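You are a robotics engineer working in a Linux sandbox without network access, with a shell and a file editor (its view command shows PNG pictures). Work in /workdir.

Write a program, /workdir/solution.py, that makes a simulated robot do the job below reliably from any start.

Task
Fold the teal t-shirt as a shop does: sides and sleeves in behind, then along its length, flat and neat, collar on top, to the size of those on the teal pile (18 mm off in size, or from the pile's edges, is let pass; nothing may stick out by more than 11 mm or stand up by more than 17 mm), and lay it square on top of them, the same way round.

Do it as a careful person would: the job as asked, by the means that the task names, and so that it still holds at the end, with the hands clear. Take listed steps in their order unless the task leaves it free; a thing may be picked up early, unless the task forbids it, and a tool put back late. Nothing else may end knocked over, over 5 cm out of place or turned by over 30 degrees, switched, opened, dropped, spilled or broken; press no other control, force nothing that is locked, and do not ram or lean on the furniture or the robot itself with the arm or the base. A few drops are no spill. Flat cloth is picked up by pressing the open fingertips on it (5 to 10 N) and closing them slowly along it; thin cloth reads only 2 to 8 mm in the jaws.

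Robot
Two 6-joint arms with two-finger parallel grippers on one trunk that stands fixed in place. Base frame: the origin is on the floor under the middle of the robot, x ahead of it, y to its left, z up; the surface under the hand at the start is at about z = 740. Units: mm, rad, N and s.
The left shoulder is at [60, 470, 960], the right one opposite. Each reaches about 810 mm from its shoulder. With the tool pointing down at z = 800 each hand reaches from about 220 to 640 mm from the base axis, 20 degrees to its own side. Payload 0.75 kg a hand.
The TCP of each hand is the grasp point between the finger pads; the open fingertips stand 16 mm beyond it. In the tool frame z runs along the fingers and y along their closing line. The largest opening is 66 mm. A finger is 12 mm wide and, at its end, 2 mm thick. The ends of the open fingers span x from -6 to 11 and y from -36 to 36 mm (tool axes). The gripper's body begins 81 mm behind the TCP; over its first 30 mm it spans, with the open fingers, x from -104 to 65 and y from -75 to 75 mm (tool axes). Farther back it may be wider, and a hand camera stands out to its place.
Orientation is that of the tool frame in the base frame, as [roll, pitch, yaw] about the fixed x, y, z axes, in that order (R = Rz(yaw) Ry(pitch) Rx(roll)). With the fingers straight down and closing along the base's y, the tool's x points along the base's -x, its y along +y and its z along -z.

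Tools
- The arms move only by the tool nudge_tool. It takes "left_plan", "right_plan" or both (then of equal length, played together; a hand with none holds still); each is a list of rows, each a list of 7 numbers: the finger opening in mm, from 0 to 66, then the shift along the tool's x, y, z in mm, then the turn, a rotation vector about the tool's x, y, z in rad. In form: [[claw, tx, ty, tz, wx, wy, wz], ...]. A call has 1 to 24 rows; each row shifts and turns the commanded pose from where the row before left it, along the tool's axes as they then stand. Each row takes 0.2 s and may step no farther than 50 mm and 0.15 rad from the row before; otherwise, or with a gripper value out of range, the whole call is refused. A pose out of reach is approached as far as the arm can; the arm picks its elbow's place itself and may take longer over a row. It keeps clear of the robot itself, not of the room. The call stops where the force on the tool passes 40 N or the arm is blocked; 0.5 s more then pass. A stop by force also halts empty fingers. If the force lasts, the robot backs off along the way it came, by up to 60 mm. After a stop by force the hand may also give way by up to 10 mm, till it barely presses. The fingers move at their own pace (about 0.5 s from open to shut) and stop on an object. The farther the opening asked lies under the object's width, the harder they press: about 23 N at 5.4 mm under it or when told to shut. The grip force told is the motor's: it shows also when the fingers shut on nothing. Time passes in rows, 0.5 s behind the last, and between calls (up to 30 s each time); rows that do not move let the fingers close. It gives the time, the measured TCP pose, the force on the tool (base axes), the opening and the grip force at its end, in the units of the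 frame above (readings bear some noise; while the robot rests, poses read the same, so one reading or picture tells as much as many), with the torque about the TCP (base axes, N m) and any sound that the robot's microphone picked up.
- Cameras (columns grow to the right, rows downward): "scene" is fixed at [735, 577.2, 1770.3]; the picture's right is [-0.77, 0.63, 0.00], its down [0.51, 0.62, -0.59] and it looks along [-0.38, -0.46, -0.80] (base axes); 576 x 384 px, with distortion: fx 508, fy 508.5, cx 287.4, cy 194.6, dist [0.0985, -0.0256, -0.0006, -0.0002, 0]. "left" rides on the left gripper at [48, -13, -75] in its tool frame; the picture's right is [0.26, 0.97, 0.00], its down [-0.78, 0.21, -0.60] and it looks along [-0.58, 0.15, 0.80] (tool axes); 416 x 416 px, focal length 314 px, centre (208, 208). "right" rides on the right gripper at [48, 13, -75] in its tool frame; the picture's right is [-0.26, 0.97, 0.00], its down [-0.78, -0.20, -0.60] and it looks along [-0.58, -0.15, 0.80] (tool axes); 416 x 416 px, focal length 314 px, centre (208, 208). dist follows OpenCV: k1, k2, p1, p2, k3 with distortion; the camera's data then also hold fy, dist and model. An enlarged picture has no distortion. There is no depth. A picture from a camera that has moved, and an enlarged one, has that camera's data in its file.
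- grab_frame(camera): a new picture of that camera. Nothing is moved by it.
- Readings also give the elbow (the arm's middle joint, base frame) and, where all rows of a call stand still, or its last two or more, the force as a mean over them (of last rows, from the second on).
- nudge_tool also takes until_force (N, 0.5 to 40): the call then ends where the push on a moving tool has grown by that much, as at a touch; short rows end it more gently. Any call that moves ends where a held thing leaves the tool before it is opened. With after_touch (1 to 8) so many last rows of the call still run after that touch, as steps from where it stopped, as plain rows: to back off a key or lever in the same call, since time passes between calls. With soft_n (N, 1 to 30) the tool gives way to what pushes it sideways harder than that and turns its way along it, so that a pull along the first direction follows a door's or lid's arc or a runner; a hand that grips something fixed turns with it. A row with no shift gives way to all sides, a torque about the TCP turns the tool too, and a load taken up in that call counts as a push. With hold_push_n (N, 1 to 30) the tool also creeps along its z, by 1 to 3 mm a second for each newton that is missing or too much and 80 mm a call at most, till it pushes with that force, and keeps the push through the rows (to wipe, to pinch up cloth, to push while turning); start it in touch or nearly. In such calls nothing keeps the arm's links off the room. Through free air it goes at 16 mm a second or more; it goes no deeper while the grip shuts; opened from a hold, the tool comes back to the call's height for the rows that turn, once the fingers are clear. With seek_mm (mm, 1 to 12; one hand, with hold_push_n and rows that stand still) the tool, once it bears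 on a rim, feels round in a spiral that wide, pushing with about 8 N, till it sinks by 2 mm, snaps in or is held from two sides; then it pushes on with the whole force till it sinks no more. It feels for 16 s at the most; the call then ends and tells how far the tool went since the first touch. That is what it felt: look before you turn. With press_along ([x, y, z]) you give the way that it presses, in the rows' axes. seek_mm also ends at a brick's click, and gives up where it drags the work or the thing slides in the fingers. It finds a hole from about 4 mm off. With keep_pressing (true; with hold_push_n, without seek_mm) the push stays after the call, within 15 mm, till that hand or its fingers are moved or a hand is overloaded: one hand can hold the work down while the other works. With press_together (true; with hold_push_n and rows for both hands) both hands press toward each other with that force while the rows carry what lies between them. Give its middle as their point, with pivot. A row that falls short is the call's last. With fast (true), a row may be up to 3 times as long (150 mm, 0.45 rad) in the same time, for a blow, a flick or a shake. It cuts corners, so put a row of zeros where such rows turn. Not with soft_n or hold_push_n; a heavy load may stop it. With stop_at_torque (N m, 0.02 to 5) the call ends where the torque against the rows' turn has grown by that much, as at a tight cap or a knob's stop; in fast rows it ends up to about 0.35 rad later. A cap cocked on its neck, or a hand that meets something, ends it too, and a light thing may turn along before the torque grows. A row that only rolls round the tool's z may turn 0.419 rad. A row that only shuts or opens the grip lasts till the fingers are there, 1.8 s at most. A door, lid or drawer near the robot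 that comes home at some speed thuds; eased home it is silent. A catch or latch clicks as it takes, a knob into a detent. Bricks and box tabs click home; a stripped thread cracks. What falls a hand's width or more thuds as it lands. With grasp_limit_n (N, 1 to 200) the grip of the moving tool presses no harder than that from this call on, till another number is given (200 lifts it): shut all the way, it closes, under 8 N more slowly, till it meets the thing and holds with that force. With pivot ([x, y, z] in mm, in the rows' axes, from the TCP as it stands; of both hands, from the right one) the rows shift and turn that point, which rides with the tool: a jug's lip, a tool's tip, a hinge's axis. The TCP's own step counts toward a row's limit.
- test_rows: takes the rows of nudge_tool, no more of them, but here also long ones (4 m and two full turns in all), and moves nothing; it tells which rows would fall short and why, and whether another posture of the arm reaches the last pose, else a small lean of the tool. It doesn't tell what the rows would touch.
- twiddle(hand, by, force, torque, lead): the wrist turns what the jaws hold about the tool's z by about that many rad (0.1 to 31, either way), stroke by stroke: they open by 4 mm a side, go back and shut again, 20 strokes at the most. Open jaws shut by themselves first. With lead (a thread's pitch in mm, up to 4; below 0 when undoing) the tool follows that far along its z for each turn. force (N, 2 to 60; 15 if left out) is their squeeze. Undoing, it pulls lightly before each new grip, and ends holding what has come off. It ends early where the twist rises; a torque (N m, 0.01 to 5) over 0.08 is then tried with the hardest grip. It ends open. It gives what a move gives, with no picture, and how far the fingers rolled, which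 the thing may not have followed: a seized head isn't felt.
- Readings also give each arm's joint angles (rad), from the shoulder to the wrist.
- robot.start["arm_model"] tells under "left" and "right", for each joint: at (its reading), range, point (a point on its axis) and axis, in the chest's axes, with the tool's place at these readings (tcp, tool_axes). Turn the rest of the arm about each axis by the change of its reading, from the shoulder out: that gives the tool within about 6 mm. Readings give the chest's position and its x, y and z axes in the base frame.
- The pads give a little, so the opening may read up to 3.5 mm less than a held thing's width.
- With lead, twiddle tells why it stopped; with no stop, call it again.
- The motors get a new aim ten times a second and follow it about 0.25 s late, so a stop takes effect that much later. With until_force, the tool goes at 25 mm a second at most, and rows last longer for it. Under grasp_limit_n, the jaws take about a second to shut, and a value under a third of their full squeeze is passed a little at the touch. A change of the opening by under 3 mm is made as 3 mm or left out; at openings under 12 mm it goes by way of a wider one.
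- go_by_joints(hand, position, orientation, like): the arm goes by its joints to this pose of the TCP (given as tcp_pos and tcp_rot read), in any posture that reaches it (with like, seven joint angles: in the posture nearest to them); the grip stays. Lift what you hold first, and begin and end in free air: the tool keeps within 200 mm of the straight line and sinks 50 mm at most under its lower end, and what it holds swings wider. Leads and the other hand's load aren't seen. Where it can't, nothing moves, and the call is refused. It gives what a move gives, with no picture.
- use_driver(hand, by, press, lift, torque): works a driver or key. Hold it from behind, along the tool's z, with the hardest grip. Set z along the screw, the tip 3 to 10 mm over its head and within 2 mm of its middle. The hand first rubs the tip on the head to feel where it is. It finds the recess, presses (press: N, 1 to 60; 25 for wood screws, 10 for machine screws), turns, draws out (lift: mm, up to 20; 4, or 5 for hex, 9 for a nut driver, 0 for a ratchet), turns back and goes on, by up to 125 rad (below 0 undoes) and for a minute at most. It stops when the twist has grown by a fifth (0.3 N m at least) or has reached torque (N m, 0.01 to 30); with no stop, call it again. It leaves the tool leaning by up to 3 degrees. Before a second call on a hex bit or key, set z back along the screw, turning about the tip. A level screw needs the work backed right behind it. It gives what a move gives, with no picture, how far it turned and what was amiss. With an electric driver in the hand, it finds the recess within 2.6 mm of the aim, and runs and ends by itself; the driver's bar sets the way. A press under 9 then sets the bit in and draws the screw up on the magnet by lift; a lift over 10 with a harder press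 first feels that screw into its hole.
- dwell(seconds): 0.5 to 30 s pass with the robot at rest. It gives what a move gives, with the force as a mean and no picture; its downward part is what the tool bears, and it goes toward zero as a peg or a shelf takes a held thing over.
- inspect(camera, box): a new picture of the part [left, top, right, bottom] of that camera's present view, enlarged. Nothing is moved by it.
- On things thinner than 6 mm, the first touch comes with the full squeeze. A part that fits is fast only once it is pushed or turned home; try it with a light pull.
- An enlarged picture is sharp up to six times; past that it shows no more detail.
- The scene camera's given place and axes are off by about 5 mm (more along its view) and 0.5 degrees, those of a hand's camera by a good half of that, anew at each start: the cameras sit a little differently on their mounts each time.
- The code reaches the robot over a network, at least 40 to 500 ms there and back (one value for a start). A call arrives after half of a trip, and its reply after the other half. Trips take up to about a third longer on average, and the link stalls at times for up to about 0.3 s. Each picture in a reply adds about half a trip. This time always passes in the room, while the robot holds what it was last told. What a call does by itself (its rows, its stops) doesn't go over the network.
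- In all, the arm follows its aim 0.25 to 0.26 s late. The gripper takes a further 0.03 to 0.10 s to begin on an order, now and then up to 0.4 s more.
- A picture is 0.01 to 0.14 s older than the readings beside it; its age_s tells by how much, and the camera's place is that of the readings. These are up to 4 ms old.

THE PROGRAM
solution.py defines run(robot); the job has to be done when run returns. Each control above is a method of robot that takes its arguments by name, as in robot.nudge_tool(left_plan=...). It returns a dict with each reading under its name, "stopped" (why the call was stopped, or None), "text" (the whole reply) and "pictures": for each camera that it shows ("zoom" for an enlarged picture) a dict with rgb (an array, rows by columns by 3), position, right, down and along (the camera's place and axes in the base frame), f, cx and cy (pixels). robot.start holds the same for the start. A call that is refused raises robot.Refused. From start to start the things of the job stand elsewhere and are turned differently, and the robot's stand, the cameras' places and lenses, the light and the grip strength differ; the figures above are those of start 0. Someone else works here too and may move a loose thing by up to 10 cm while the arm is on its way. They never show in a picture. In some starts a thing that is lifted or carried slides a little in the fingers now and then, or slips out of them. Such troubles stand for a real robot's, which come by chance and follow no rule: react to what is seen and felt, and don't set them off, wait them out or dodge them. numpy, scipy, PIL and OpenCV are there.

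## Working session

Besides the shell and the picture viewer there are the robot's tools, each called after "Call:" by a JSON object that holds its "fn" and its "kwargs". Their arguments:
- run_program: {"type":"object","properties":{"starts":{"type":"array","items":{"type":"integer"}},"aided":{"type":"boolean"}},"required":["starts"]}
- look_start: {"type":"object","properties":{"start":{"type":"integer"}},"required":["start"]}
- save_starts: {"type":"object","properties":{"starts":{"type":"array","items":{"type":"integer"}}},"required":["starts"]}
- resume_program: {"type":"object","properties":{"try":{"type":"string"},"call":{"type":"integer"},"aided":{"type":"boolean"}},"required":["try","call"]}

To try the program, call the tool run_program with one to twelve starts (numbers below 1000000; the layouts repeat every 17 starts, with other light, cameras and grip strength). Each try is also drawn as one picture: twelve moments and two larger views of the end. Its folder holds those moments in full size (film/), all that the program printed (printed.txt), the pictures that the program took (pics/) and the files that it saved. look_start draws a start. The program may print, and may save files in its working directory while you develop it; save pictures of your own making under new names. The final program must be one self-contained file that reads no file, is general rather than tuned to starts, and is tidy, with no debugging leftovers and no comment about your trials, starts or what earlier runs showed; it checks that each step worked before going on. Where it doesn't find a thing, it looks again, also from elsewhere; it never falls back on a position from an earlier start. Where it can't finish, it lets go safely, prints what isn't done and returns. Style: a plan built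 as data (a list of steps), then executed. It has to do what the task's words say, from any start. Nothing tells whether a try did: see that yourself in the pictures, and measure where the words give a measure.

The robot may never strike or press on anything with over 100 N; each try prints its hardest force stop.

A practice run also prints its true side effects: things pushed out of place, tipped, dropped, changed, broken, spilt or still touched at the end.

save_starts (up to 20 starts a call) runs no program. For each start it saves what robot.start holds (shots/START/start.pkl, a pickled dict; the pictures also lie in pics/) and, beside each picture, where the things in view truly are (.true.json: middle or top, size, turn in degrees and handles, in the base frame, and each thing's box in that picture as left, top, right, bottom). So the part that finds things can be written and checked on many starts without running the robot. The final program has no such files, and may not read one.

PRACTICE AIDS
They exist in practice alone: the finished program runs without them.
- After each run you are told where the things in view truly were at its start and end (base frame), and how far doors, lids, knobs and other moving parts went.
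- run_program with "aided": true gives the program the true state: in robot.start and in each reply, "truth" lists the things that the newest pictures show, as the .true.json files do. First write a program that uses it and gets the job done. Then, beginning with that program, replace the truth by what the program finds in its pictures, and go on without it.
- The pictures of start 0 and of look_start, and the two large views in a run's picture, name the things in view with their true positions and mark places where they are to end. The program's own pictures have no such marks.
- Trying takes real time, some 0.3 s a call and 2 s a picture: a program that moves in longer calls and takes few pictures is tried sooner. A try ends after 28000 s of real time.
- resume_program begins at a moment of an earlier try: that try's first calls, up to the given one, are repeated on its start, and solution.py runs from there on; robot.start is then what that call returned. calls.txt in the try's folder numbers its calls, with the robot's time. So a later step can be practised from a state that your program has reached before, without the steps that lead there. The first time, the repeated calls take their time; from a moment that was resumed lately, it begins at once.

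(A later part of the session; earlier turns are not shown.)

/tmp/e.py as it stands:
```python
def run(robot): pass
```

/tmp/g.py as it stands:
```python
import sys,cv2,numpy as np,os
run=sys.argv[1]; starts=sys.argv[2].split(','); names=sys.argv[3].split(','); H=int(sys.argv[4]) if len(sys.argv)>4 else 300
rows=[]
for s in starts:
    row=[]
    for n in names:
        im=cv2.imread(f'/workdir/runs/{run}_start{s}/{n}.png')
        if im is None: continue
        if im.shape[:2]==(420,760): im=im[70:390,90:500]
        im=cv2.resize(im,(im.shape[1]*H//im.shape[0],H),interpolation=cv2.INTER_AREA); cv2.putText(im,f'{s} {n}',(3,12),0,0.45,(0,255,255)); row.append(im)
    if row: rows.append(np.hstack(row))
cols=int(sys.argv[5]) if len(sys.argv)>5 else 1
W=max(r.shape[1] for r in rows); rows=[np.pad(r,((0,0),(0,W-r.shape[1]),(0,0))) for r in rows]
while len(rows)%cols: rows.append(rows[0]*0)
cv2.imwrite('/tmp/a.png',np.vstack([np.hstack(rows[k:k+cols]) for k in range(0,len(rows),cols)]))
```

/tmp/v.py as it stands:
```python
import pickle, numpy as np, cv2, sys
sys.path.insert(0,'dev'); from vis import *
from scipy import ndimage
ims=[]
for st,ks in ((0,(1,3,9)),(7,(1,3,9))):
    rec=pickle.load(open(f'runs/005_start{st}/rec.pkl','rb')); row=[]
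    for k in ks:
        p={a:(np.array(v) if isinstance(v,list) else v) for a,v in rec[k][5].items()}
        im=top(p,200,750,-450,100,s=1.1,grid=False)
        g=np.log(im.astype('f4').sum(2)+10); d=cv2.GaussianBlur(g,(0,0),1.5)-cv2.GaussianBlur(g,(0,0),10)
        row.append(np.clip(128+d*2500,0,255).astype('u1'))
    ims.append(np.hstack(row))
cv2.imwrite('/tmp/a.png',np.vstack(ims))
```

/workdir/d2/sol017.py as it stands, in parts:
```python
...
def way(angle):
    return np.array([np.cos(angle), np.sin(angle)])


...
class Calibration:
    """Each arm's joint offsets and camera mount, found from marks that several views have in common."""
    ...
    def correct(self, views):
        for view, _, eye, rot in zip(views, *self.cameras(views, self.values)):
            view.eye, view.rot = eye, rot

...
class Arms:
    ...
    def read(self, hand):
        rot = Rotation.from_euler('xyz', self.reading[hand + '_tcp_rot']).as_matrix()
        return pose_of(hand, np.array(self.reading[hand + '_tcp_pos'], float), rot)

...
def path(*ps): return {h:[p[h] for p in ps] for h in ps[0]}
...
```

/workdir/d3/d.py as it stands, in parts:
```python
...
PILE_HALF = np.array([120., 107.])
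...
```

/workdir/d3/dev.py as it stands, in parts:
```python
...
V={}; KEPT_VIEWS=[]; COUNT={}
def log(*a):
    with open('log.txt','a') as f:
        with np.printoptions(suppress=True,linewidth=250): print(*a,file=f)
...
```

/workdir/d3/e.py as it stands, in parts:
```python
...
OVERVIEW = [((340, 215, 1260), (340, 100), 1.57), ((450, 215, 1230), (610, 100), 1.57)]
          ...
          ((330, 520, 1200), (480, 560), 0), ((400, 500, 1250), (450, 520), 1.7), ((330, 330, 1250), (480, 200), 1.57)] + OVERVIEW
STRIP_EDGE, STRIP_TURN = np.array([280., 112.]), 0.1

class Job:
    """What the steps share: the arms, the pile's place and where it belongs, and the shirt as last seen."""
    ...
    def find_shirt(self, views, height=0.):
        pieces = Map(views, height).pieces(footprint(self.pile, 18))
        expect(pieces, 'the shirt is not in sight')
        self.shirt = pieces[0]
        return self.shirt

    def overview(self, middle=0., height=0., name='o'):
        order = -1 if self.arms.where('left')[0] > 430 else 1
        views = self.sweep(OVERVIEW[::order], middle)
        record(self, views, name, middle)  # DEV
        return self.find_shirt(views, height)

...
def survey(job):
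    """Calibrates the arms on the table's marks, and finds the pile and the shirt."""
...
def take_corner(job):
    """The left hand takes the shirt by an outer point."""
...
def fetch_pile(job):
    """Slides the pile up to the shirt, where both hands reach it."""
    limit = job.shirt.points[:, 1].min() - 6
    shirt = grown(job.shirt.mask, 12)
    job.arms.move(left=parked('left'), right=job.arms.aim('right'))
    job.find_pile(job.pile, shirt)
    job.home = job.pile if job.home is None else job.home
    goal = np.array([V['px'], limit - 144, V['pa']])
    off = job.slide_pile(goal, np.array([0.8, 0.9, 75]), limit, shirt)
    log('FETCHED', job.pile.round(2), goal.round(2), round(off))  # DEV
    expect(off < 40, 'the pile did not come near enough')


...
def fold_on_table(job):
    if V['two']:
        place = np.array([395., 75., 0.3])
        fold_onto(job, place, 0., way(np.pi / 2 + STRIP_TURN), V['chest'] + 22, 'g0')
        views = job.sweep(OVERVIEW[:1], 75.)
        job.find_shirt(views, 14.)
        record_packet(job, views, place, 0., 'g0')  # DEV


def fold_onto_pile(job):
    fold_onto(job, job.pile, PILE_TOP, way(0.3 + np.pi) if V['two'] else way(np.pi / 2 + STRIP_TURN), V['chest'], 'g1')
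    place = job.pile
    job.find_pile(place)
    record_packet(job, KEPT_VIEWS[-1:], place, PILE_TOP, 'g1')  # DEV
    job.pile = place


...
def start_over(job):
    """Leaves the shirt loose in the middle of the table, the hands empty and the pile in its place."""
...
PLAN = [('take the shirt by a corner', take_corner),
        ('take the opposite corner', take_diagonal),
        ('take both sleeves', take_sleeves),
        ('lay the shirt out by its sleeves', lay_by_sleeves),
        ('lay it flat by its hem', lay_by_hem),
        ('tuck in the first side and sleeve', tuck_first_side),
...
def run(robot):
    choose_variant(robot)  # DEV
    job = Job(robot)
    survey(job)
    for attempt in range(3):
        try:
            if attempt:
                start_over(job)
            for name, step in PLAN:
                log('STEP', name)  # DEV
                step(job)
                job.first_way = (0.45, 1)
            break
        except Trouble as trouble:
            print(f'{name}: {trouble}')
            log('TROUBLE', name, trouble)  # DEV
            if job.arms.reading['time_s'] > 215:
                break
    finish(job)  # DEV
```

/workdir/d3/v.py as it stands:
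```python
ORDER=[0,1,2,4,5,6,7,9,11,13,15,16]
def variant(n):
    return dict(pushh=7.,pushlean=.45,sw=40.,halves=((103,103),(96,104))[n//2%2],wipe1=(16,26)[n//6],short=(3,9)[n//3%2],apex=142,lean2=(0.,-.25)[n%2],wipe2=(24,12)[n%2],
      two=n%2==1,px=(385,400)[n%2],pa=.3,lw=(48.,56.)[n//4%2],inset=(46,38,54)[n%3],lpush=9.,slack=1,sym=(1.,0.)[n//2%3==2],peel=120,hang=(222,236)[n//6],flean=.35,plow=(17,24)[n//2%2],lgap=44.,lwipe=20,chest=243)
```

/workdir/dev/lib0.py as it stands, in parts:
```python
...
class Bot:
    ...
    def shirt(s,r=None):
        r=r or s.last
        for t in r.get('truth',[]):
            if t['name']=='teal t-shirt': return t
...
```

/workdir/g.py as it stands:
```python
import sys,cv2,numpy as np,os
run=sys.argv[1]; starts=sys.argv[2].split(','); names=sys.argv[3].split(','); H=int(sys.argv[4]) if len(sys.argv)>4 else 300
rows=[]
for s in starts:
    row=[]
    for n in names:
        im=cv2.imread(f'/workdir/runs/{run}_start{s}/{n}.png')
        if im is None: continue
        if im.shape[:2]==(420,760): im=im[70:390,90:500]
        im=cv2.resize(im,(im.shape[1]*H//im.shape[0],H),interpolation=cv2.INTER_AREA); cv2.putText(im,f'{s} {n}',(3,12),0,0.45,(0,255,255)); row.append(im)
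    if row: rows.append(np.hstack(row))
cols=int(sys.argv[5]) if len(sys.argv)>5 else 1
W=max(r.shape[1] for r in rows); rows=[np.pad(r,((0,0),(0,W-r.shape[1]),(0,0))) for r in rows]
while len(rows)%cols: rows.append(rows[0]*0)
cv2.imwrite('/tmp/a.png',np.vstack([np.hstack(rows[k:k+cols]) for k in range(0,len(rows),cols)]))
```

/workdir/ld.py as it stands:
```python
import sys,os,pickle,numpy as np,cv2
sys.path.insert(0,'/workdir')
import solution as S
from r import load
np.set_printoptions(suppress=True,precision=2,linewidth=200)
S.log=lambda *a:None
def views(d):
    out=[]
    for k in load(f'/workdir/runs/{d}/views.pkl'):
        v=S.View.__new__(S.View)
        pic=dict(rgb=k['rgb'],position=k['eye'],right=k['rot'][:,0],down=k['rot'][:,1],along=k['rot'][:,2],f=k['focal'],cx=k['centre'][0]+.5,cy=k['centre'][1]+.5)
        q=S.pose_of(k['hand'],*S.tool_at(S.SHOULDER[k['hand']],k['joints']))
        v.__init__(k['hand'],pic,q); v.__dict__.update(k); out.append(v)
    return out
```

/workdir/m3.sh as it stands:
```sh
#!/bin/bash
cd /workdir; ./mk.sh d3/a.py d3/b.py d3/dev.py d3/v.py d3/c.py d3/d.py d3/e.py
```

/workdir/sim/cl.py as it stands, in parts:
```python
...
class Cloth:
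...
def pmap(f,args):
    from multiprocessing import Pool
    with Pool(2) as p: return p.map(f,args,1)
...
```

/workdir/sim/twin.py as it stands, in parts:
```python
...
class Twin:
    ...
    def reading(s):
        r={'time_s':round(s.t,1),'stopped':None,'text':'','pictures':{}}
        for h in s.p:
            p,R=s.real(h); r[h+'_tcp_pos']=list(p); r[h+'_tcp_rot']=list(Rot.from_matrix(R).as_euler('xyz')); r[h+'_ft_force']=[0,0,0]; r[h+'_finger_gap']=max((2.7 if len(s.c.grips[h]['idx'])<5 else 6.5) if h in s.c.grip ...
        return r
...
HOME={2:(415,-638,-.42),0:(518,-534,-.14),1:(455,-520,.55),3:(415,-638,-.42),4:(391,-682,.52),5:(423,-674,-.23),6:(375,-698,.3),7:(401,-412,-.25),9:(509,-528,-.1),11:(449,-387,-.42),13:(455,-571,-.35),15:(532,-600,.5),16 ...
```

View /tmp/a.png

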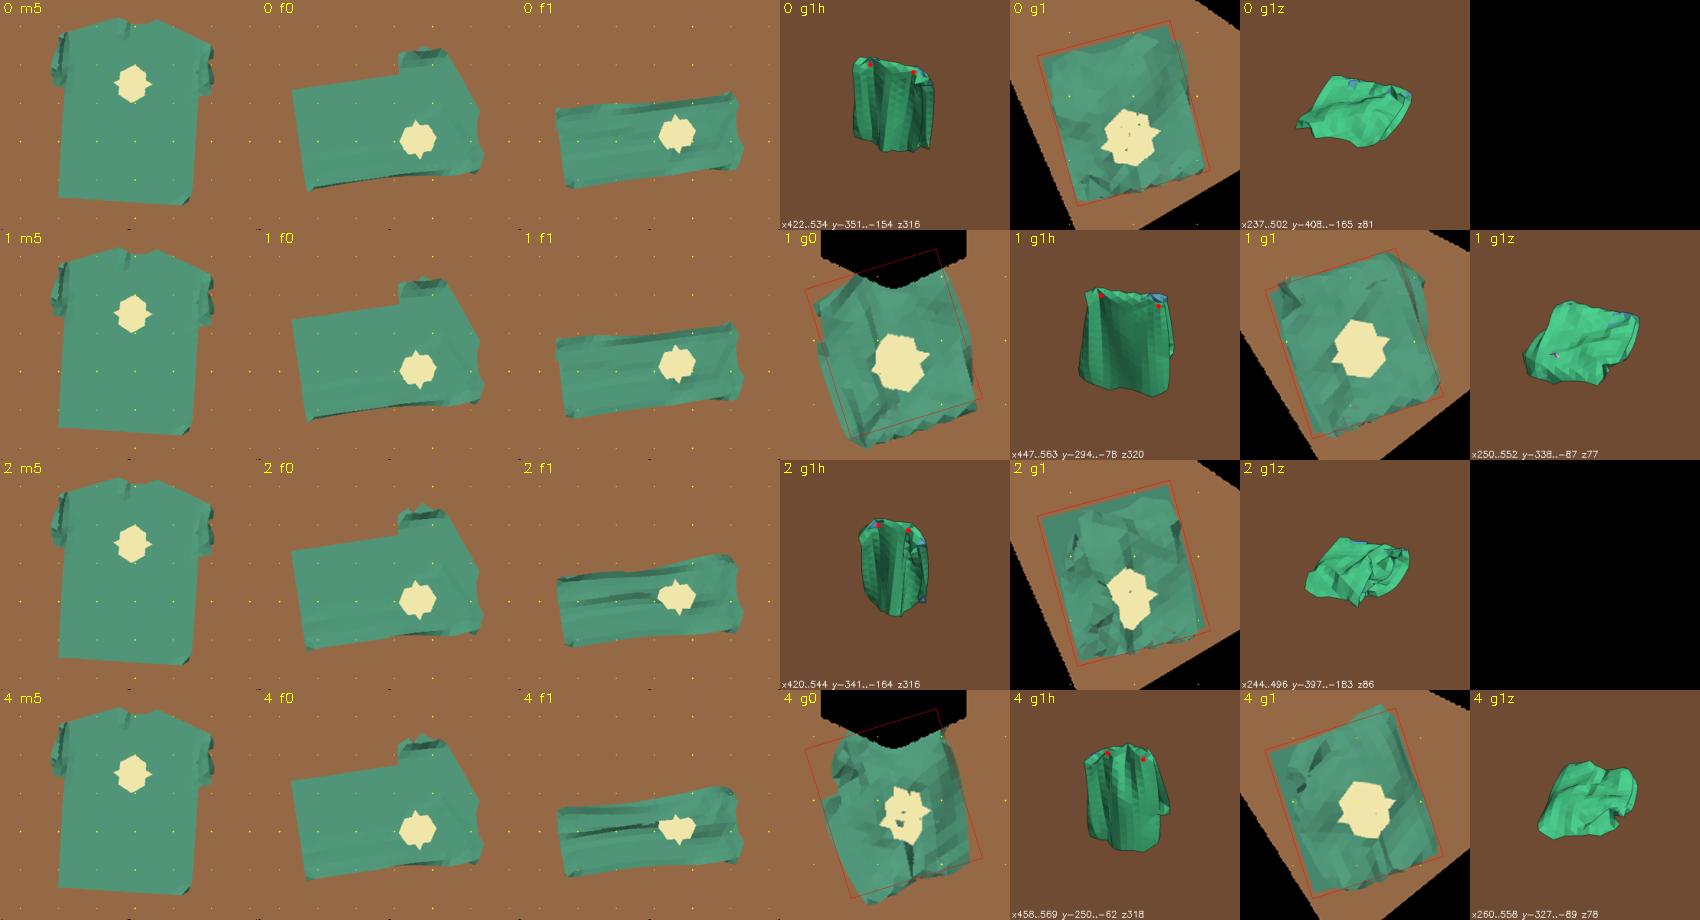

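```bash
cd /workdir; python3 - <<'E'
s=open('d3/e.py').read()
s=s.replace("STRIP_EDGE, STRIP_TURN = np.array([280., 112.]), 0.1","STRIP_EDGE, STRIP_TURN = np.array([283., 126.]), 0.1")
s=s.replace("place = np.array([395., 75., 0.3])","place = np.array([412., 70., 0.25])").replace("views = job.sweep(OVERVIEW[:1], 75.)\n        job.find_shirt(views, 14.)","views = job.sweep(OVERVIEW, 70.)\n        job.find_shirt(views, 14.)").replace("way(0.3 + np.pi) if V['two']","way(0.25 + np.pi) if V['two']")
s=s.replace("goal = np.array([V['px'], limit - 144, V['pa']])","goal = np.array([V['px'], limit - 6 - PILE_HALF @ way(V['pa'])[::-1], V['pa']])")
open('d3/e.py','w').write(s)
s=open('d3/v.py').read()
s=s.replace("(96,104)","(100,107)").replace("px=(385,400)[n%2],pa=.3","px=(395,412)[n%2],pa=(.2,.3)[n%2]")
open('d3/v.py','w').write(s)
E
./m3.sh; ls runs | tail -40; cat > /tmp/sv.py <<'E'
import sys; sys.path.insert(0,'/workdir')
from ld import *
import time
S.log=lambda *a:print('   ',*a); S.draw=lambda *a,**k:None
for d in sys.argv[1:]:
    vs=views(d); print(d,len(vs))
    class A: calibration=S.Calibration()
    j=S.Job.__new__(S.Job); j.arms=A; j.pile=None; n=[0]
    def sweep(st,m=0):
        assert not n[0],'second sweep'
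        n[0]=1; return vs[:16]
    j.sweep=sweep; A.calibration.correct(vs[:16]); t=time.time()
    try: S.survey(j); print(j.pile,j.shirt.middle,j.shirt.area,round(time.time()-t,1))
    except Exception as e: print('ERR',repr(e))
E
grep -n "SURVEY\|def survey" -A3 d2/sol017.py | head -60
```

```text
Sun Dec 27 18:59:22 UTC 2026
014_start6
014_start7
014_start9
015_start0
015_start1
015_start11
015_start13
015_start15
015_start16
015_start2
015_start4
015_start5
015_start6
015_start7
015_start9
016_start0
017_start0
017_start1
017_start13
017_start15
017_start16
017_start2
017_start3
017_start4
017_start6
017_start7
017_start8
017_start9
tw_start0
tw_start1
tw_start11
tw_start13
tw_start15
tw_start16
tw_start2
tw_start3
tw_start4
tw_start6
tw_start7
tw_start9
538:SURVEY=[((300,250,1250),(450,200),-2.4),((330,300,1150),(480,250),0),((450,250,1050),(500,300),0),((330,520,1200),(480,560),0),
539-        ((400,500,1250),(450,520),1.7),((330,330,1250),(480,200),1.57)]+OVER
540-SIDE={'left':1,'right':-1}; OTHER={'left':'right','right':'left'}
541-def look(hand,eye,target,down=1.57):
--
549:def survey(a):
550:    views=sweep(a,SURVEY)
551-    for reach in (70,16): log(a.calibration.fit(views,reach))
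552-    return views
553-def hp(hand,p,yaw=None,tilt=0.4):
```

```bash
cd /workdir; time python3 /tmp/sv.py $(cd runs; ls -d 017_* 015_start{5,11}) 2>&1 | cut -c1-200
```

```text
015_start11 27
      calib 139 123 [ 0.2 -0.1  0.5 -0.7  0.2  1.3] [ 0.1  0.2 -0.1 -0.6  0.6 -1.9]
      calib 227 197 [ 0.4 -0.2  0.5 -0.8  0.1  1.3] [ 0.4  0.1 -0.  -0.6  0.6 -1.9]
    {'left': 129, 'right': 82}
    PIECE [ 446.84 -383.46   -0.43] [236. 216.] 0.9
[ 446.84 -383.46   -0.43] [424.74  73.14] 34128.0 5.4
015_start5 19
      calib 680 619 [-1.3  0.5 -0.8  1.2 -1.   1.7] [-1.1 -0.2  0.9  1.2 -0.3 -2.4]
      calib 859 781 [-1.3  0.6 -0.8  1.2 -1.   1.8] [-1.1 -0.3  0.9  1.2 -0.3 -2.4]
    {'left': 470, 'right': 514}
    PIECE [ 414.53 -674.35   -0.23] [235. 215.] 0.92
[ 414.53 -674.35   -0.23] [ 432.43 -116.16] 35464.0 5.6
017_start0 45
      calib 416 375 [-2.3  0.2 -0.4  5.4  1.9  2.3] [-0.1 -0.1  0.2 -0.8  2.8 -1.3]
      calib 664 611 [-2.   0.4 -0.5  5.4  2.   2.4] [ 0.1 -0.3  0.2 -0.8  2.7 -1.2]
    {'left': 436, 'right': 284}
    PIECE [ 518.72 -533.96   -0.14] [234. 208.] 0.91
[ 518.72 -533.96   -0.14] [473.35 137.64] 37740.0 4.9
017_start1 38
      calib 540 462 [ 0.2  0.1 -0.1 -1.7  0.5  0.7] [-0.9 -0.2  0.8  2.3 -0.1 -2.3]
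      calib 680 578 [ 0.2 -0.  -0.1 -1.7  0.5  0.6] [-0.9 -0.2  0.8  2.3 -0.1 -2.3]
    {'left': 287, 'right': 377}
    PIECE [ 450.91 -517.92    0.55] [234. 219.] 0.88
[ 450.91 -517.92    0.55] [357.57 -60.92] 34432.0 4.7
017_start13 40
      calib 483 424 [-0.4  0.3 -0.8  0.7 -0.7  3.4] [-0.4 -0.4  0.5 -0.1 -1.5 -3.4]
      calib 644 556 [-0.5  0.3 -0.7  0.7 -0.7  3.4] [-0.3 -0.3  0.6 -0.1 -1.5 -3.4]
    {'left': 415, 'right': 285}
    PIECE [ 454.67 -570.99   -0.35] [234. 209.] 0.92
[ 454.67 -570.99   -0.35] [474.58  41.94] 35176.0 4.2
017_start15 36
      calib 731 661 [ 0.4  0.2 -0.4 -0.1  1.  -0.3] [ 0.3 -0.  -0.3 -0.3 -0.6 -2. ]
      calib 956 878 [ 0.3  0.1 -0.4 -0.1  1.  -0.4] [ 0.3  0.  -0.3 -0.2 -0.6 -2.1]
    {'left': 618, 'right': 459}
    PIECE [ 526.66 -693.09   -0.37] [235. 212.] 0.91
[ 526.66 -693.09   -0.37] [ 487.5  -155.34] 36148.0 5.0
017_start16 38
      calib 807 736 [ 0.1 -0.3  0.1  0.3 -0.2  1.5] [-0.5  0.1 -0.5  2.1  0.3 -4.7]
      calib 1115 1014 [ 0.1 -0.3  0.2  0.3 -0.2  1.5] [-0.5  0.  -0.5  2.1  0.3 -4.7]
    {'left': 650, 'right': 687}
    PIECE [ 495.32 -499.82    0.52] [242. 224.] 0.86
[ 495.32 -499.82    0.52] [547.43  98.26] 36964.0 4.8
017_start2 41
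      calib 631 547 [ 1.1 -0.2  0.1 -1.4  0.6 -0.7] [ 0.4  0.2 -0.4  0.6 -2.1  1.8]
      calib 817 703 [ 1.1 -0.2  0.1 -1.4  0.6 -0.7] [ 0.4  0.1 -0.4  0.6 -2.1  1.9]
    {'left': 418, 'right': 504}
    PIECE [ 464.66 -447.86    0.4 ] [238. 223.] 0.89
[ 464.66 -447.86    0.4 ] [352.17  46.64] 33652.0 4.6
017_start3 42
      calib 199 153 [ 0.1  0.1 -0.4 -3.3 -2.3 -1.4] [-1.2  0.4  0.1  1.1  0.1  0.6]
      calib 251 205 [ 0.2  0.  -0.4 -3.3 -2.3 -1.5] [-1.1  0.2  0.2  1.   0.   0.6]
    {'left': 170, 'right': 62}
    PIECE [ 408.15 -640.56   -0.43] [233. 211.] 0.92
[ 408.15 -640.56   -0.43] [352.98 -43.12] 34184.0 5.2
017_start4 38
      calib 412 362 [-0.8 -0.2  0.5  3.5 -0.5 -0.9] [ 0.4 -0.2  0.3 -0.6 -1.3  2.1]
      calib 565 495 [-0.7 -0.3  0.5  3.5 -0.4 -0.9] [ 0.4 -0.1  0.4 -0.6 -1.3  2.1]
    {'left': 235, 'right': 286}
    PIECE [ 379.7  -664.96    0.4 ] [240. 214.] 0.92
[ 379.7  -664.96    0.4 ] [344.47 -37.93] 35248.0 5.1
017_start6 38
      calib 475 427 [-0.8  0.1 -0.1  2.3 -1.9 -0.6] [-0.2  0.2 -0.2  0.5 -1.   0.6]
      calib 700 649 [-0.7  0.1 -0.1  2.3 -1.9 -0.6] [-0.2  0.1 -0.2  0.5 -1.   0.6]
    {'left': 360, 'right': 405}
    PIECE [ 523.61 -635.28    0.49] [234. 215.] 0.93
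[ 523.61 -635.28    0.49] [391.13 -19.68] 34772.0 4.5
017_start7 47
      calib 345 303 [-0.5  0.1  0.1 -0.1 -0.6 -3. ] [-1.6 -0.1  0.3  3.6  2.1 -2.3]
      calib 506 444 [-0.5  0.1  0.2 -0.1 -0.7 -2.9] [-1.6 -0.1  0.3  3.5  2.1 -2.3]
    {'left': 180, 'right': 360}
    PIECE [ 393.38 -411.33   -0.23] [240. 217.] 0.9
[ 393.38 -411.33   -0.23] [518.84  89.66] 36276.0 3.8
017_start8 41
      calib 335 304 [-0.5  0.3 -0.4  1.3  0.1 -1. ] [ 0.8  0.2  0.1 -1.7 -0.6  1.6]
      calib 390 359 [-0.5  0.3 -0.4  1.3  0.1 -1. ] [ 0.7  0.2  0.  -1.7 -0.6  1.5]
    {'left': 356, 'right': 31}
    PIECE [ 481.   -499.     -0.46] [235. 214.] 0.9
ERR AssertionError('second sweep')
017_start9 31
      calib 431 374 [ 0.9  0.  -0.2 -2.6  0.3 -1. ] [-1.9  0.1 -0.1  5.1 -0.  -0.9]
      calib 752 664 [ 0.8  0.1 -0.2 -2.6  0.3 -1. ] [-1.8  0.1 -0.1  5.1 -0.  -0.9]
    {'left': 497, 'right': 376}
    PIECE [ 507.65 -524.56   -0.16] [236. 214.] 0.89
[ 507.65 -524.56   -0.16] [419.95 119.21] 36360.0 4.7
real	1m20.241s
user	1m28.193s
sys	0m1.441s
```

```bash
cd /workdir; sed -n 530,680p d2/sol017.py | cut -c1-260
```

```text
    if box is not None:
        (i0,j0),(i1,j1)=(np.clip(cell_of(b),0,None).astype(int)*zoom for b in (box[:2],box[2:])); out=out[i0:i1,j0:j1]
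    out=np.ascontiguousarray(out[::-1,::-1])
    if name: cv2.imwrite(name,out[...,::-1])
    return out
import base64,zlib
RESUME+=pickle.loads(zlib.decompress(base64.b64decode(b'eJx9kw1MU1cUx0spouEzU3A4Ra3EItlgkyVjQb0vsHgi7RigBrMNOj5eW2YLWF6ZKGAx42t7FCxPpihjqBiJjuLmQiboLSy48eHsPoRsMxktbhPBgiDDCXO7fUWmRnfy8t5575z7z7n/97t60cFENwEfSVxwARfMujAcUDvN/CfWNTsrhyMFcgGlazhMohYozeG5xFgf7gja
OVER=[((340,215,1260),(340,100),1.57),((450,215,1230),(610,100),1.57)]
SURVEY=[((300,250,1250),(450,200),-2.4),((330,300,1150),(480,250),0),((450,250,1050),(500,300),0),((330,520,1200),(480,560),0),
        ((400,500,1250),(450,520),1.7),((330,330,1250),(480,200),1.57)]+OVER
SIDE={'left':1,'right':-1}; OTHER={'left':'right','right':'left'}
def look(hand,eye,target,down=1.57):
    return looking(hand,np.array(eye,float),at(target,0),way(down*SIDE[hand]))
def sweep(a,poses,dy=0):
    views=[]
    for eye,target,down in poses:
        a.move(gaps=dict(left=OPEN,right=OPEN),**{h:look(h,np.array(eye)*[1,s,1]+[0,dy,0],np.array(target)*[1,s]+[0,dy],down) for h,s in SIDE.items()})
        views+=[a.view(h) for h in HANDS]
    return views
def survey(a):
    views=sweep(a,SURVEY)
    for reach in (70,16): log(a.calibration.fit(views,reach))
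    return views
def hp(hand,p,yaw=None,tilt=0.4):
    az=azimuth(hand,p); return pose(p,way(az)*tilt,az if yaw is None else yaw)
def path(*ps): return {h:[p[h] for p in ps] for h in ps[0]}
def grip(hand,xy,ridge,yaw_near=None,height=0.):
    for off in (0,.25,-.25,.5,-.5,.8,-.8,1.2,-1.2):
        q=pinch_pose(hand,xy,way(angle_of(ridge)+off),height,yaw_near=yaw_near)
        if q is not None: break
    log('TAKE',hand,xy.round(),ridge.round(2),off)
    if q is None: raise Trouble('out of reach')
    return q
def leaning(hand,xy,yaw,lean,height=0.):
    q=pose(at(xy,height),way(yaw)*lean,yaw); q[:3]-=FINGERTIP*axes(q)[:,2]; log('TAKE',hand,xy.round(),yaw,lean); return q
def grab(a,hand,xy,ridge,width=44.,yaw_near=None):
    a.pinch(width,**{hand:grip(hand,xy,ridge,yaw_near)})
    if not a.holds(hand): log('EMPTY')
    return xy
def take(a,hand,tip,out,depth,width=44.): return grab(a,hand,tip-out*depth,out,width)
def shirt_in(views,near):
    m=Map(views); return min(m.pieces(),key=lambda p:np.linalg.norm(MAP[p]-near,axis=1).min())
def corners(robot):
    t=tell(robot,('scene','left','right')); return [np.array(c[:2]) for c in t['own_corners']+[t['neck']]]
BX=np.array([170,-340,770,340])
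def overview(a,name,robot,order=1,dy=0):
    views=sweep(a,OVER[::order],dy); c=corners(robot); draw(views,name,zoom=2,box=BX+[0,dy,0,dy],pts=c); return views,c
def release(a,hands=HANDS,gap=44.,shift=None):
    sh={h:pose([*(shift or {}).get(h,(0,0)),0]) for h in hands}
    a.play({h:[(a.command_for(h,a.aim(h)+sh[h]*k/3),gap*k/3) for k in (1,2,3,3)] for h in hands})
    a.move(**{h:[a.aim(h,40),a.aim(h,125)] for h in hands})
def rect(mask):
    c,size,ang=cv2.minAreaRect(outline_of(mask).astype('f4')); u=way(np.radians(ang))
    if size[0]<size[1]: u=across(u)
    return np.array(c),u,max(size),min(size)
def pile_of(views):
    m=Map(views,36.); p=min(m.pieces(),key=lambda p:middle_of(p)[1]); c,u,l,w=rect(p); pr=p&~m.teal
    if pr.any() and (middle_of(pr)-c)@u>0: u=-u
    log('PILE',c.round(),u.round(2),l,w); return c,u
def side_line(mask,O,u,s,lo,hi):
    P=outline_of(mask)-O; pu,pv=P@u,P@across(u)*s
    U=np.arange(lo,hi,8.); E=np.array([pv[np.abs(pu-x)<4].max() if (np.abs(pu-x)<4).any() else np.nan for x in U]); k=~np.isnan(E)
    return U[k],E[k]*s
def frame_of(mask,u=np.array([1.,0.])):
    c=middle_of(mask)
    for _ in range(3):
        O=c+u*np.percentile((MAP[mask]-c)@u,1)
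        F=[np.polyfit(*side_line(mask,O,u,s,70,270),1) for s in (1,-1)]; f=(F[0]+F[1])/2
        c=O+u*170+across(u)*np.polyval(f,170); u=way(angle_of(u)+np.arctan(f[0]))
    return c-u*170,u,np.polyval(F[0]-F[1],170)
def ends_on(mask,p,d):
    P=MAP[mask]-p; t=(P@d)[np.abs(P@across(d))<6]; return p+d*np.percentile(t,0.3),p+d*np.percentile(t,99.7)
def above(hand,xy,z=1270.):
    d=way(azimuth(hand,xy)); return looking(hand,np.array([*xy,z]),at(xy+d*165,0),-d)
HALF=np.array([120.,107.]); GYRE=88.; BEAM=172.
def spin(v,a): return np.stack([v[...,0]*np.cos(a)-v[...,1]*np.sin(a),v[...,0]*np.sin(a)+v[...,1]*np.cos(a)],-1)
class Push:
    """The arcs that take the pile from places (x, y, angle) to others when two fingertips push on one of its faces."""
    def __init__(s,start,end,keep_off=None):
        start,end=np.broadcast_arrays(np.atleast_2d(start),np.atleast_2d(end)); d=end-start; w=d[:,2]
        s.travel=np.hypot(d[:,0],d[:,1])/np.sinc(w/2/np.pi)+1e-6; heading=np.arctan2(d[:,1],d[:,0])-w/2-start[:,2]
        face=np.round(heading/(np.pi/2)).astype(int); skew=heading-face*np.pi/2; s.face=face%4; depth,breadth=HALF[face%2],HALF[1-face%2]
        spot=(-w/s.travel*GYRE**2-depth*np.sin(skew))/np.cos(skew); s.spot=np.clip(spot,48-breadth,breadth-48)
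        f=np.linspace(0,1,13)[:,None]; chord=s.travel*f*np.sinc(w*f/2/np.pi); course=start[:,2]+heading+w*f/2
        s.states=np.stack([start[:,0]+chord*np.cos(course),start[:,1]+chord*np.sin(course),start[:,2]+w*f],-1)
        s.facing=s.states[...,2]+face*np.pi/2; s.xy=s.states[...,:2]+spin(np.stack([-depth-8,s.spot],-1),s.facing); n=np.stack([np.cos(s.facing),np.sin(s.facing)],-1)
        over=lambda v:np.maximum(v,0); strain=[]
        for h in HANDS:
            wrist=np.linalg.norm(np.concatenate([s.xy[:1]-n[:1]*30,s.xy])-np.concatenate([n[:1],n])*50-SHOULDER[h][:2],axis=-1)
            strain.append(over(wrist.max(0)-590)+over(215-wrist.min(0)))
        s.hand=np.argmin(strain[::-1],0); s.hand=1-s.hand
        clash=np.min(strain,0)+over(BEAM+55+over(n[...,0])*75+np.abs(n[...,1])*20-s.xy[...,0]).max(0)
        if keep_off is not None: clash=clash+over(np.minimum(s.xy[...,0]+45-keep_off[0],s.xy[...,1]+25-keep_off[1])).max(0)
        outline=s.states[:,:,None,:2]+spin((HALF+4)*np.array([[1,1],[1,0],[1,-1],[-1,-1],[-1,1],[0,1]]),s.states[...,2:])
        inside=over(BEAM+4-outline[...,0])
        if keep_off is not None: inside=inside+over(np.minimum(outline[...,0]-keep_off[0],outline[...,1]-keep_off[1]))
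        clash=clash+over(inside.max(2)-inside[0].max(1)).max(0)
        s.cost=s.travel*0.02+30*skew**2+8*(spot/60)**2+0.8*over(np.abs(spot-s.spot)-12)+150*over(np.abs(skew)-0.5)+2*clash
def next_push(state,goal,weights,keep_off,more):
    miss=lambda p:np.linalg.norm(np.column_stack([spin((p-goal)[:,:2],-goal[2]),(p-goal)[:,2]])*weights,axis=1)
    grid=lambda *r:np.stack(np.meshgrid(*r,indexing='ij'),-1).reshape(-1,3)
    ends=goal+grid(np.arange(-24,25,4),np.arange(-24,25,4),np.arange(-.2,.21,.025)); cost=Push(state,ends,keep_off).cost*0.5+miss(ends)*1.5
    if more:
        via=grid(np.arange(300,561,12),np.arange(-740,60,20),np.arange(-.9,.91,.1)); second=Push(via,goal,keep_off)
        ends=np.vstack([ends,via]); cost=np.append(cost,(Push(state,via,keep_off).cost*.7+second.cost+second.travel*.03)*.5+12)
    k=cost.argmin(); return Push(state,ends[k],keep_off),cost[k],miss(state[None])[0]
def see_pile(a,robot,near,height=36.,name=None,limit=None):
    h='right' if near[1]<60 else 'left'
    a.move(gaps={h:OPEN},**{h:above(h,near[:2])}); v=a.view(h); slabs(robot,(h,))
    m=Map([v],height)
    if limit is not None: m.cloth&=~((MAP[...,0]>limit[0])&(MAP[...,1]>limit[1]))
    p=min(m.pieces(20000),key=lambda p:np.linalg.norm(middle_of(p)-near[:2])); c,u,l,w=rect(p)
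    ang=near[2]+(angle_of(u)-near[2]+np.pi/4)%(np.pi/2)-np.pi/4; log('PILE',c.round(),round(ang,3),l,w)
    if name: draw([v],name,height,zoom=2,box=np.array([*(near[:2]-200),*(near[:2]+200)]))
    return np.array([*c,ang]),max(l,w)
def parked(h): return hp(h,[360,SIDE[h]*330,1060])
def slide(a,robot,state,goal,weights,lean,height,tag,tries=3,tol=16,keep_off=None):
    for n in range(tries):
        p,cost,err=next_push(state,goal,weights,keep_off,n<tries-1); h=HANDS[p.hand[0]]; o=OTHER[h]
        log('PUSH',state.round(2),goal.round(2),round(err),'cost',round(cost),h,p.face,p.spot.round(),p.states[-1,0].round(2))
        if err<tol or cost>1.5*err: break
        facing=p.facing[:,0]; az=azimuth(h,p.xy[6,0]); yaw=facing-facing[6]+az+wrap(facing[6]-az)
        def q(k,back,hgt): return fingers_at(h,p.xy[k,0]-way(facing[k])*back,hgt,yaw[k],way(facing[k])*lean)
        if max(abs(joints(h,q(k,28,11))[5]) for k in (0,12))>2.3 or abs(wrap(facing[6]-az))>2.2: yaw=yaw-np.pi*np.sign(yaw[6]-az); lean_=min(lean,.4)
        first=q(0,28,11); a.move(gaps={h:OPEN},**{h:[q(0,40,170),q(0,28,22)],o:[parked(o)]*2}); a.settle(**{h:first})
        qs=np.array([q(k,0,11) for k in range(0,13,1 if p.travel[0]>200 else 2 if p.travel[0]>100 else 4)]); end=qs[-1].copy(); qs[:,2]+=a.aim(h)[2]-first[2]
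        a.move(step=30,**{h:qs}); a.settle(**{h:end})
        n_=way(facing[-1]); a.move(**{h:[a.aim(h,4)-pose([*n_*25,0]),a.aim(h,140)-pose([*n_*35,0])]+[parked(h)]*(h=='left')})
        state,size=see_pile(a,robot,p.states[-1,0],height,f'{tag}{n}.png',None if keep_off is None else keep_off+[6,10])
        if size>285: log('MERGED'); state=p.states[-1,0]; break
    return state
def spread(a,robot,V):
    views=survey(a); draw(views,'m0.png'); MEM['pile']=pile_of(views[1::2])
    heap=max(Map(views[-6:]).pieces(),key=lambda p:middle_of(p)[1]); tip,out=tip_of(heap,way(1.57))
    a.move(left=look('left',[tip[0]-60,tip[1]+50,1020],tip),right=look('right',[380,-330,1100],[420,-100]))
    v=a.view('left'); tip,out=tip_of(shirt_in([v],tip),way(1.57))
    take(a,'left',tip,out,20)
    a.move(left=[a.aim('left',150)+pose([-20,-40,0]),hp('left',[350,-50,1200]),hp('left',[320,-110,1355])])
    a.move(left=[hp('left',[320,-110,1300]),hp('left',[340,60,1235]),hp('left',[380,220,1110]),hp('left',[400,390,960])],step=45,
           right=[a.aim('right')]*2+[look('right',[380,-250,1080],[400,-60]),look('right',[360,-130,1080],[380,-30])])
    v=a.view('right'); c=corners(robot); tip,out=tip_of(shirt_in([v],np.array([390,100])),way(-1.57)); draw([v],'m1.png',pts=c+[tip],box=BX)
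    take(a,'right',tip,out,24)
    w=245; cy=115
    two=lambda x,z:dict(left=hp('left',[x,cy+w,z]),right=hp('right',[x,cy-w,z]))
    a.move(**path(dict(left=hp('left',[380,350,1080]),right=a.aim('right',150)),two(330,1190),two(280,1160),two(290,1110),two(420,1040),two(590,870)))
    a.move(gaps={'right':OPEN},right=[a.aim('right'),a.aim('right'),a.aim('right',100)+pose([-30,0,0]),look('right',[350,-110,1130],[380,10])])
    v=a.view('right'); c=corners(robot); tip,out=tip_of(shirt_in([v],np.array([450,50])),way(np.pi+0.35)); draw([v],'m2.png',pts=c+[tip],box=BX)
    take(a,'right',tip,out,20)
    w=V['sleeves']/2; y0=V['y0']
    def both(x,h,w,tilt=0.3,yaw=1.57): return {k:fingers_at(k,np.array([x,y0+s*w]),h,-s*yaw,np.array([0,-s*tilt])) for k,s in SIDE.items()}
    a.move(**path(dict(left=hp('left',[500,280,1020],-0.9),right=a.aim('right',230)+pose([0,-80,0])),both(380,470,w-20),both(250,460,w)))
```

```bash
cd /workdir/sim; cat > w3.py <<'E'
from twin import *
import traceback
def job(n):
    L=P.ORDER[n]; d=f'/workdir/runs/tw_start{L}'; os.system(f'rm -rf {d}; mkdir -p {d}'); os.chdir(d)
    P.V.update(P.variant(n)); P.COUNT.clear()
    c=Cloth(lb=13); c.x[:,0]+=250; r=Twin(c,HOME[L]); r.start['truth']=[]; j=P.Job(r); j.pile=r.pile.copy(); P.log('layout',L,P.V)
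    try:
        j.overview(name='m0')
        if n%2:
            P.take_corner(j); P.start_over(j); r.out.append(f'over {r.t:.0f}')
        for name,step in P.PLAN[:5]: P.log('STEP',name); step(j); r.out.append(f'{step.__name__} {r.t:.0f}')
    except Exception as e: r.out.append(traceback.format_exc()[-700:])
    print(n,L,'\n'.join(r.out),flush=True)
pmap(job,[int(v) for v in sys.argv[1].split(',')])
E
time timeout 560 python3 w3.py 0,1;  cd ..; python3 g.py tw 0,1 m0,r,m2,m4,m5 300 2>/dev/null
```

```text
0 0 take_corner 23
take_diagonal 52
take_sleeves 96
lay_by_sleeves 114
Traceback (most recent call last):
  File "/workdir/sim/w3.py", line 11, in job
    for name,step in P.PLAN[:5]: P.log('STEP',name); step(j); r.out.append(f'{step.__name__} {r.t:.0f}')
                                                     ~~~~^^^
  File "/workdir/solution.py", line 987, in lay_by_hem
    expect(np.abs(widths - 348).max() < 32 and 435 < length < 505, 'the shirt does not lie flat')
    ~~~~~~^^^^^^^^^^^^^^^^^^^^^^^^^^^^^^^^^^^^^^^^^^^^^^^^^^^^^^^^^^^^^^^^^^^^^^^^^^^^^^^^^^^^^^^
  File "/workdir/solution.py", line 18, in expect
    raise Trouble(otherwise)
solution.Trouble: the shirt does not lie flat

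1 1 over 50
take_corner 67
take_diagonal 129
take_sleeves 154
lay_by_sleeves 173
lay_by_hem 211
real	0m57.994s
user	1m33.502s
sys	0m0.420s
```

View /tmp/a.png

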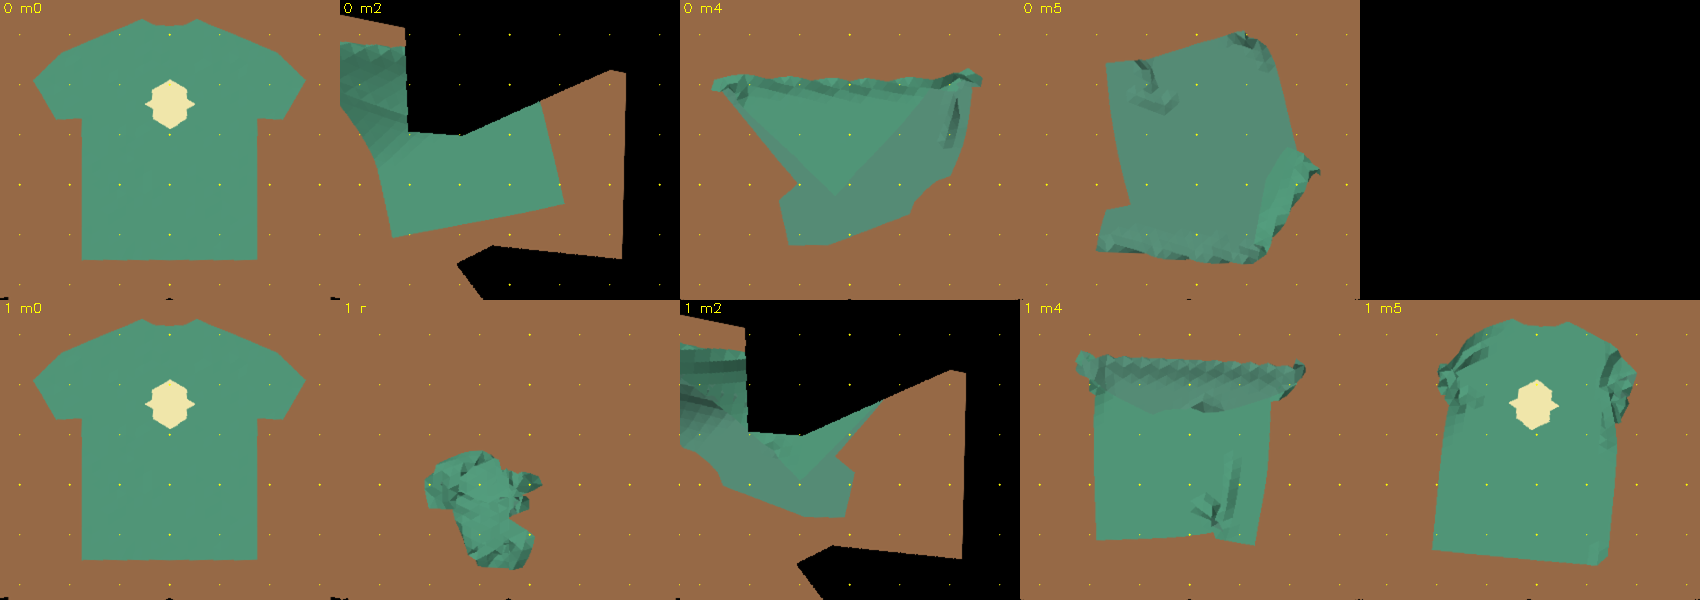

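```bash
cd /workdir; python3 - <<'E'
s=open('d3/e.py').read()
s=s.replace("""            if job.arms.reading['time_s'] > 215:
                break
""","""            if job.arms.reading['time_s'] > 200:
                break
        except Exception:  # DEV
            import traceback; log('CRASH', traceback.format_exc()); break  # DEV
""")
open('d3/e.py','w').write(s)
E
./m3.sh; cd sim;  timeout 500 python3 w2.py 0,5,8,11; cd ..; grep -E "FOLD|TILT|TAKE|FETCH" runs/tw_start{0,6}/log.txt | cut -c1-200
```

```text
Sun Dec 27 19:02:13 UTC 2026
0 0 lay_by_hem 44
  t 68 BEAM left rail 8 [267.2  334.72 765.03   0.35   0.03  -1.47]
  t 70 JUMP left [265.61 334.56 805.03   0.35   0.03  -1.47] [-0.8   0.2   2.67  1.41  0.28 -0.71] [-0.8   0.01  2.66  0.84  0.37 -0.11]
tuck_first_side 80
tuck_second_side 111
fold_on_table 111
fetch_pile 146
  t 161 HANDS brk brk 33
  t 162 HANDS brk brk 25
fold_onto_pile 185
return_pile 208
5 6 lay_by_hem 44
  t 68 BEAM left rail 8 [267.2  334.72 765.03   0.35   0.03  -1.47]
  t 70 JUMP left [265.61 334.56 805.03   0.35   0.03  -1.47] [-0.8   0.2   2.67  1.41  0.28 -0.71] [-0.8   0.01  2.66  0.84  0.37 -0.11]
tuck_first_side 80
tuck_second_side 111
  t 131 HANDS brk brk 35
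fold_on_table 153
fetch_pile 182
fold_onto_pile 221
return_pile 249
8 11 lay_by_hem 44
  t 68 BEAM left rail 0 [258.24 333.82 765.03   0.35   0.03  -1.47]
  t 70 JUMP left [255.66 333.56 805.03   0.35   0.03  -1.47] [-0.84  0.19  2.69  1.42  0.28 -0.76] [-0.84 -0.01  2.68  0.85  0.38 -0.16]
tuck_first_side 80
tuck_second_side 111
fold_on_table 111
fetch_pile 157
  t 173 HANDS brk brk 30
  t 174 HANDS brk brk 23
  t 178 JUMP left [ 498.04 -183.48 1033.87    0.65   -1.37   -1.32] [-0.94  1.09  0.53 -2.14  0.22  2.34] [-0.93  1.06  0.55 -1.48  0.2   1.67]
  t 185 BEAM left cam 11 [ 251.19 -235.54  809.33    0.3    -0.75   -1.32]
fold_onto_pile 197
return_pile 217
11 16 lay_by_hem 44
  t 68 BEAM left rail 0 [258.02 336.01 765.03   0.35   0.03  -1.47]
  t 69 JUMP left [255.44 335.75 805.03   0.35   0.03  -1.47] [-0.84  0.19  2.7   1.44  0.28 -0.77] [-0.84 -0.01  2.69  0.86  0.37 -0.16]
tuck_first_side 80
tuck_second_side 111
  t 130 HANDS brk brk 34
fold_on_table 153
fetch_pile 188
fold_onto_pile 227
return_pile 251
runs/tw_start0/log.txt:TAKE left [309. 160.] -1.57 0 [309.   160.   756.     0.    -0.    -1.57]
runs/tw_start0/log.txt:TAKE right [ 309. -160.] 1.57 0 [ 309.   -160.    756.      0.      0.      1.57]
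runs/tw_start0/log.txt:TAKE left [254. -69.] -0.06 0 [254.89 -68.55 755.98  -0.05   0.    -0.06]
runs/tw_start0/log.txt:TAKE right [681. -93.] -0.06 6 [663.72 -97.25 750.56   0.79   0.33   0.39]
runs/tw_start0/log.txt:TAKE left [477. 354.] -1.48 0 [477.32 354.43 756.     0.    -0.    -1.48]
runs/tw_start0/log.txt:TAKE right [515. -71.] 1.66 0 [515.07 -73.08 755.82  -0.01   0.15   1.66]
runs/tw_start0/log.txt:FETCHED [ 383.44 -261.71    0.16] [ 395.   -260.71    0.2 ] 10
runs/tw_start0/log.txt:TAKE left [456. 136.] -3.05 0 [463.6  140.73 757.02  -0.53  -0.32  -2.6 ]
runs/tw_start0/log.txt:TAKE right [356. 126.] 0.09 0 [346.94 122.84 757.02   0.57   0.24   0.39]
runs/tw_start0/log.txt:FOLD skew 0.075 length 243 half 50 lean 0.62 end [ 276. -282.]
runs/tw_start0/log.txt:TILT 0.0
runs/tw_start6/log.txt:TAKE left [309. 160.] -1.57 0 [309.   160.   756.     0.    -0.    -1.57]
runs/tw_start6/log.txt:TAKE right [ 309. -160.] 1.57 0 [ 309.   -160.    756.      0.      0.      1.57]
runs/tw_start6/log.txt:TAKE left [254. -69.] -0.06 0 [254.89 -68.55 755.98  -0.05   0.    -0.06]
runs/tw_start6/log.txt:TAKE right [681. -93.] -0.06 6 [663.72 -97.25 750.56   0.79   0.33   0.39]
runs/tw_start6/log.txt:TAKE left [477. 354.] -1.48 0 [477.32 354.43 756.     0.    -0.    -1.48]
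runs/tw_start6/log.txt:TAKE right [515. -71.] 1.66 0 [515.07 -73.08 755.82  -0.01   0.15   1.66]
runs/tw_start6/log.txt:TAKE left [437. 156.] -3.06 0 [446.38 159.58 756.13  -0.66  -0.27  -2.76]
runs/tw_start6/log.txt:TAKE right [362. 149.] 0.08 0 [352.22 143.75 755.59   0.65   0.39   0.53]
runs/tw_start6/log.txt:FOLD skew 0.102 length 264 half 38 lean 0.71 end [296.  38.]
runs/tw_start6/log.txt:TILT -0.2
runs/tw_start6/log.txt:FETCHED [ 409.43 -199.24    0.31] [ 412.   -197.68    0.3 ] 3
runs/tw_start6/log.txt:TAKE left [290.  82.] -1.45 0 [288.37  91.99 756.27   0.09  -0.69  -1.45]
runs/tw_start6/log.txt:TAKE right [299.   3.] 1.7 0 [300.75  -6.9  756.27  -0.09   0.69   1.7 ]
runs/tw_start6/log.txt:FOLD skew -0.006 length 245 half 40 lean 0.7 end [ 304. -233.]
runs/tw_start6/log.txt:TILT 0.2
```

```bash
cd /workdir; sed -i 's/wipe1=(16,26)/wipe1=(14,22)/' d3/v.py; ./m3.sh; cp solution.py d3/sol018.py
```

```text
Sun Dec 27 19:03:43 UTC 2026
```

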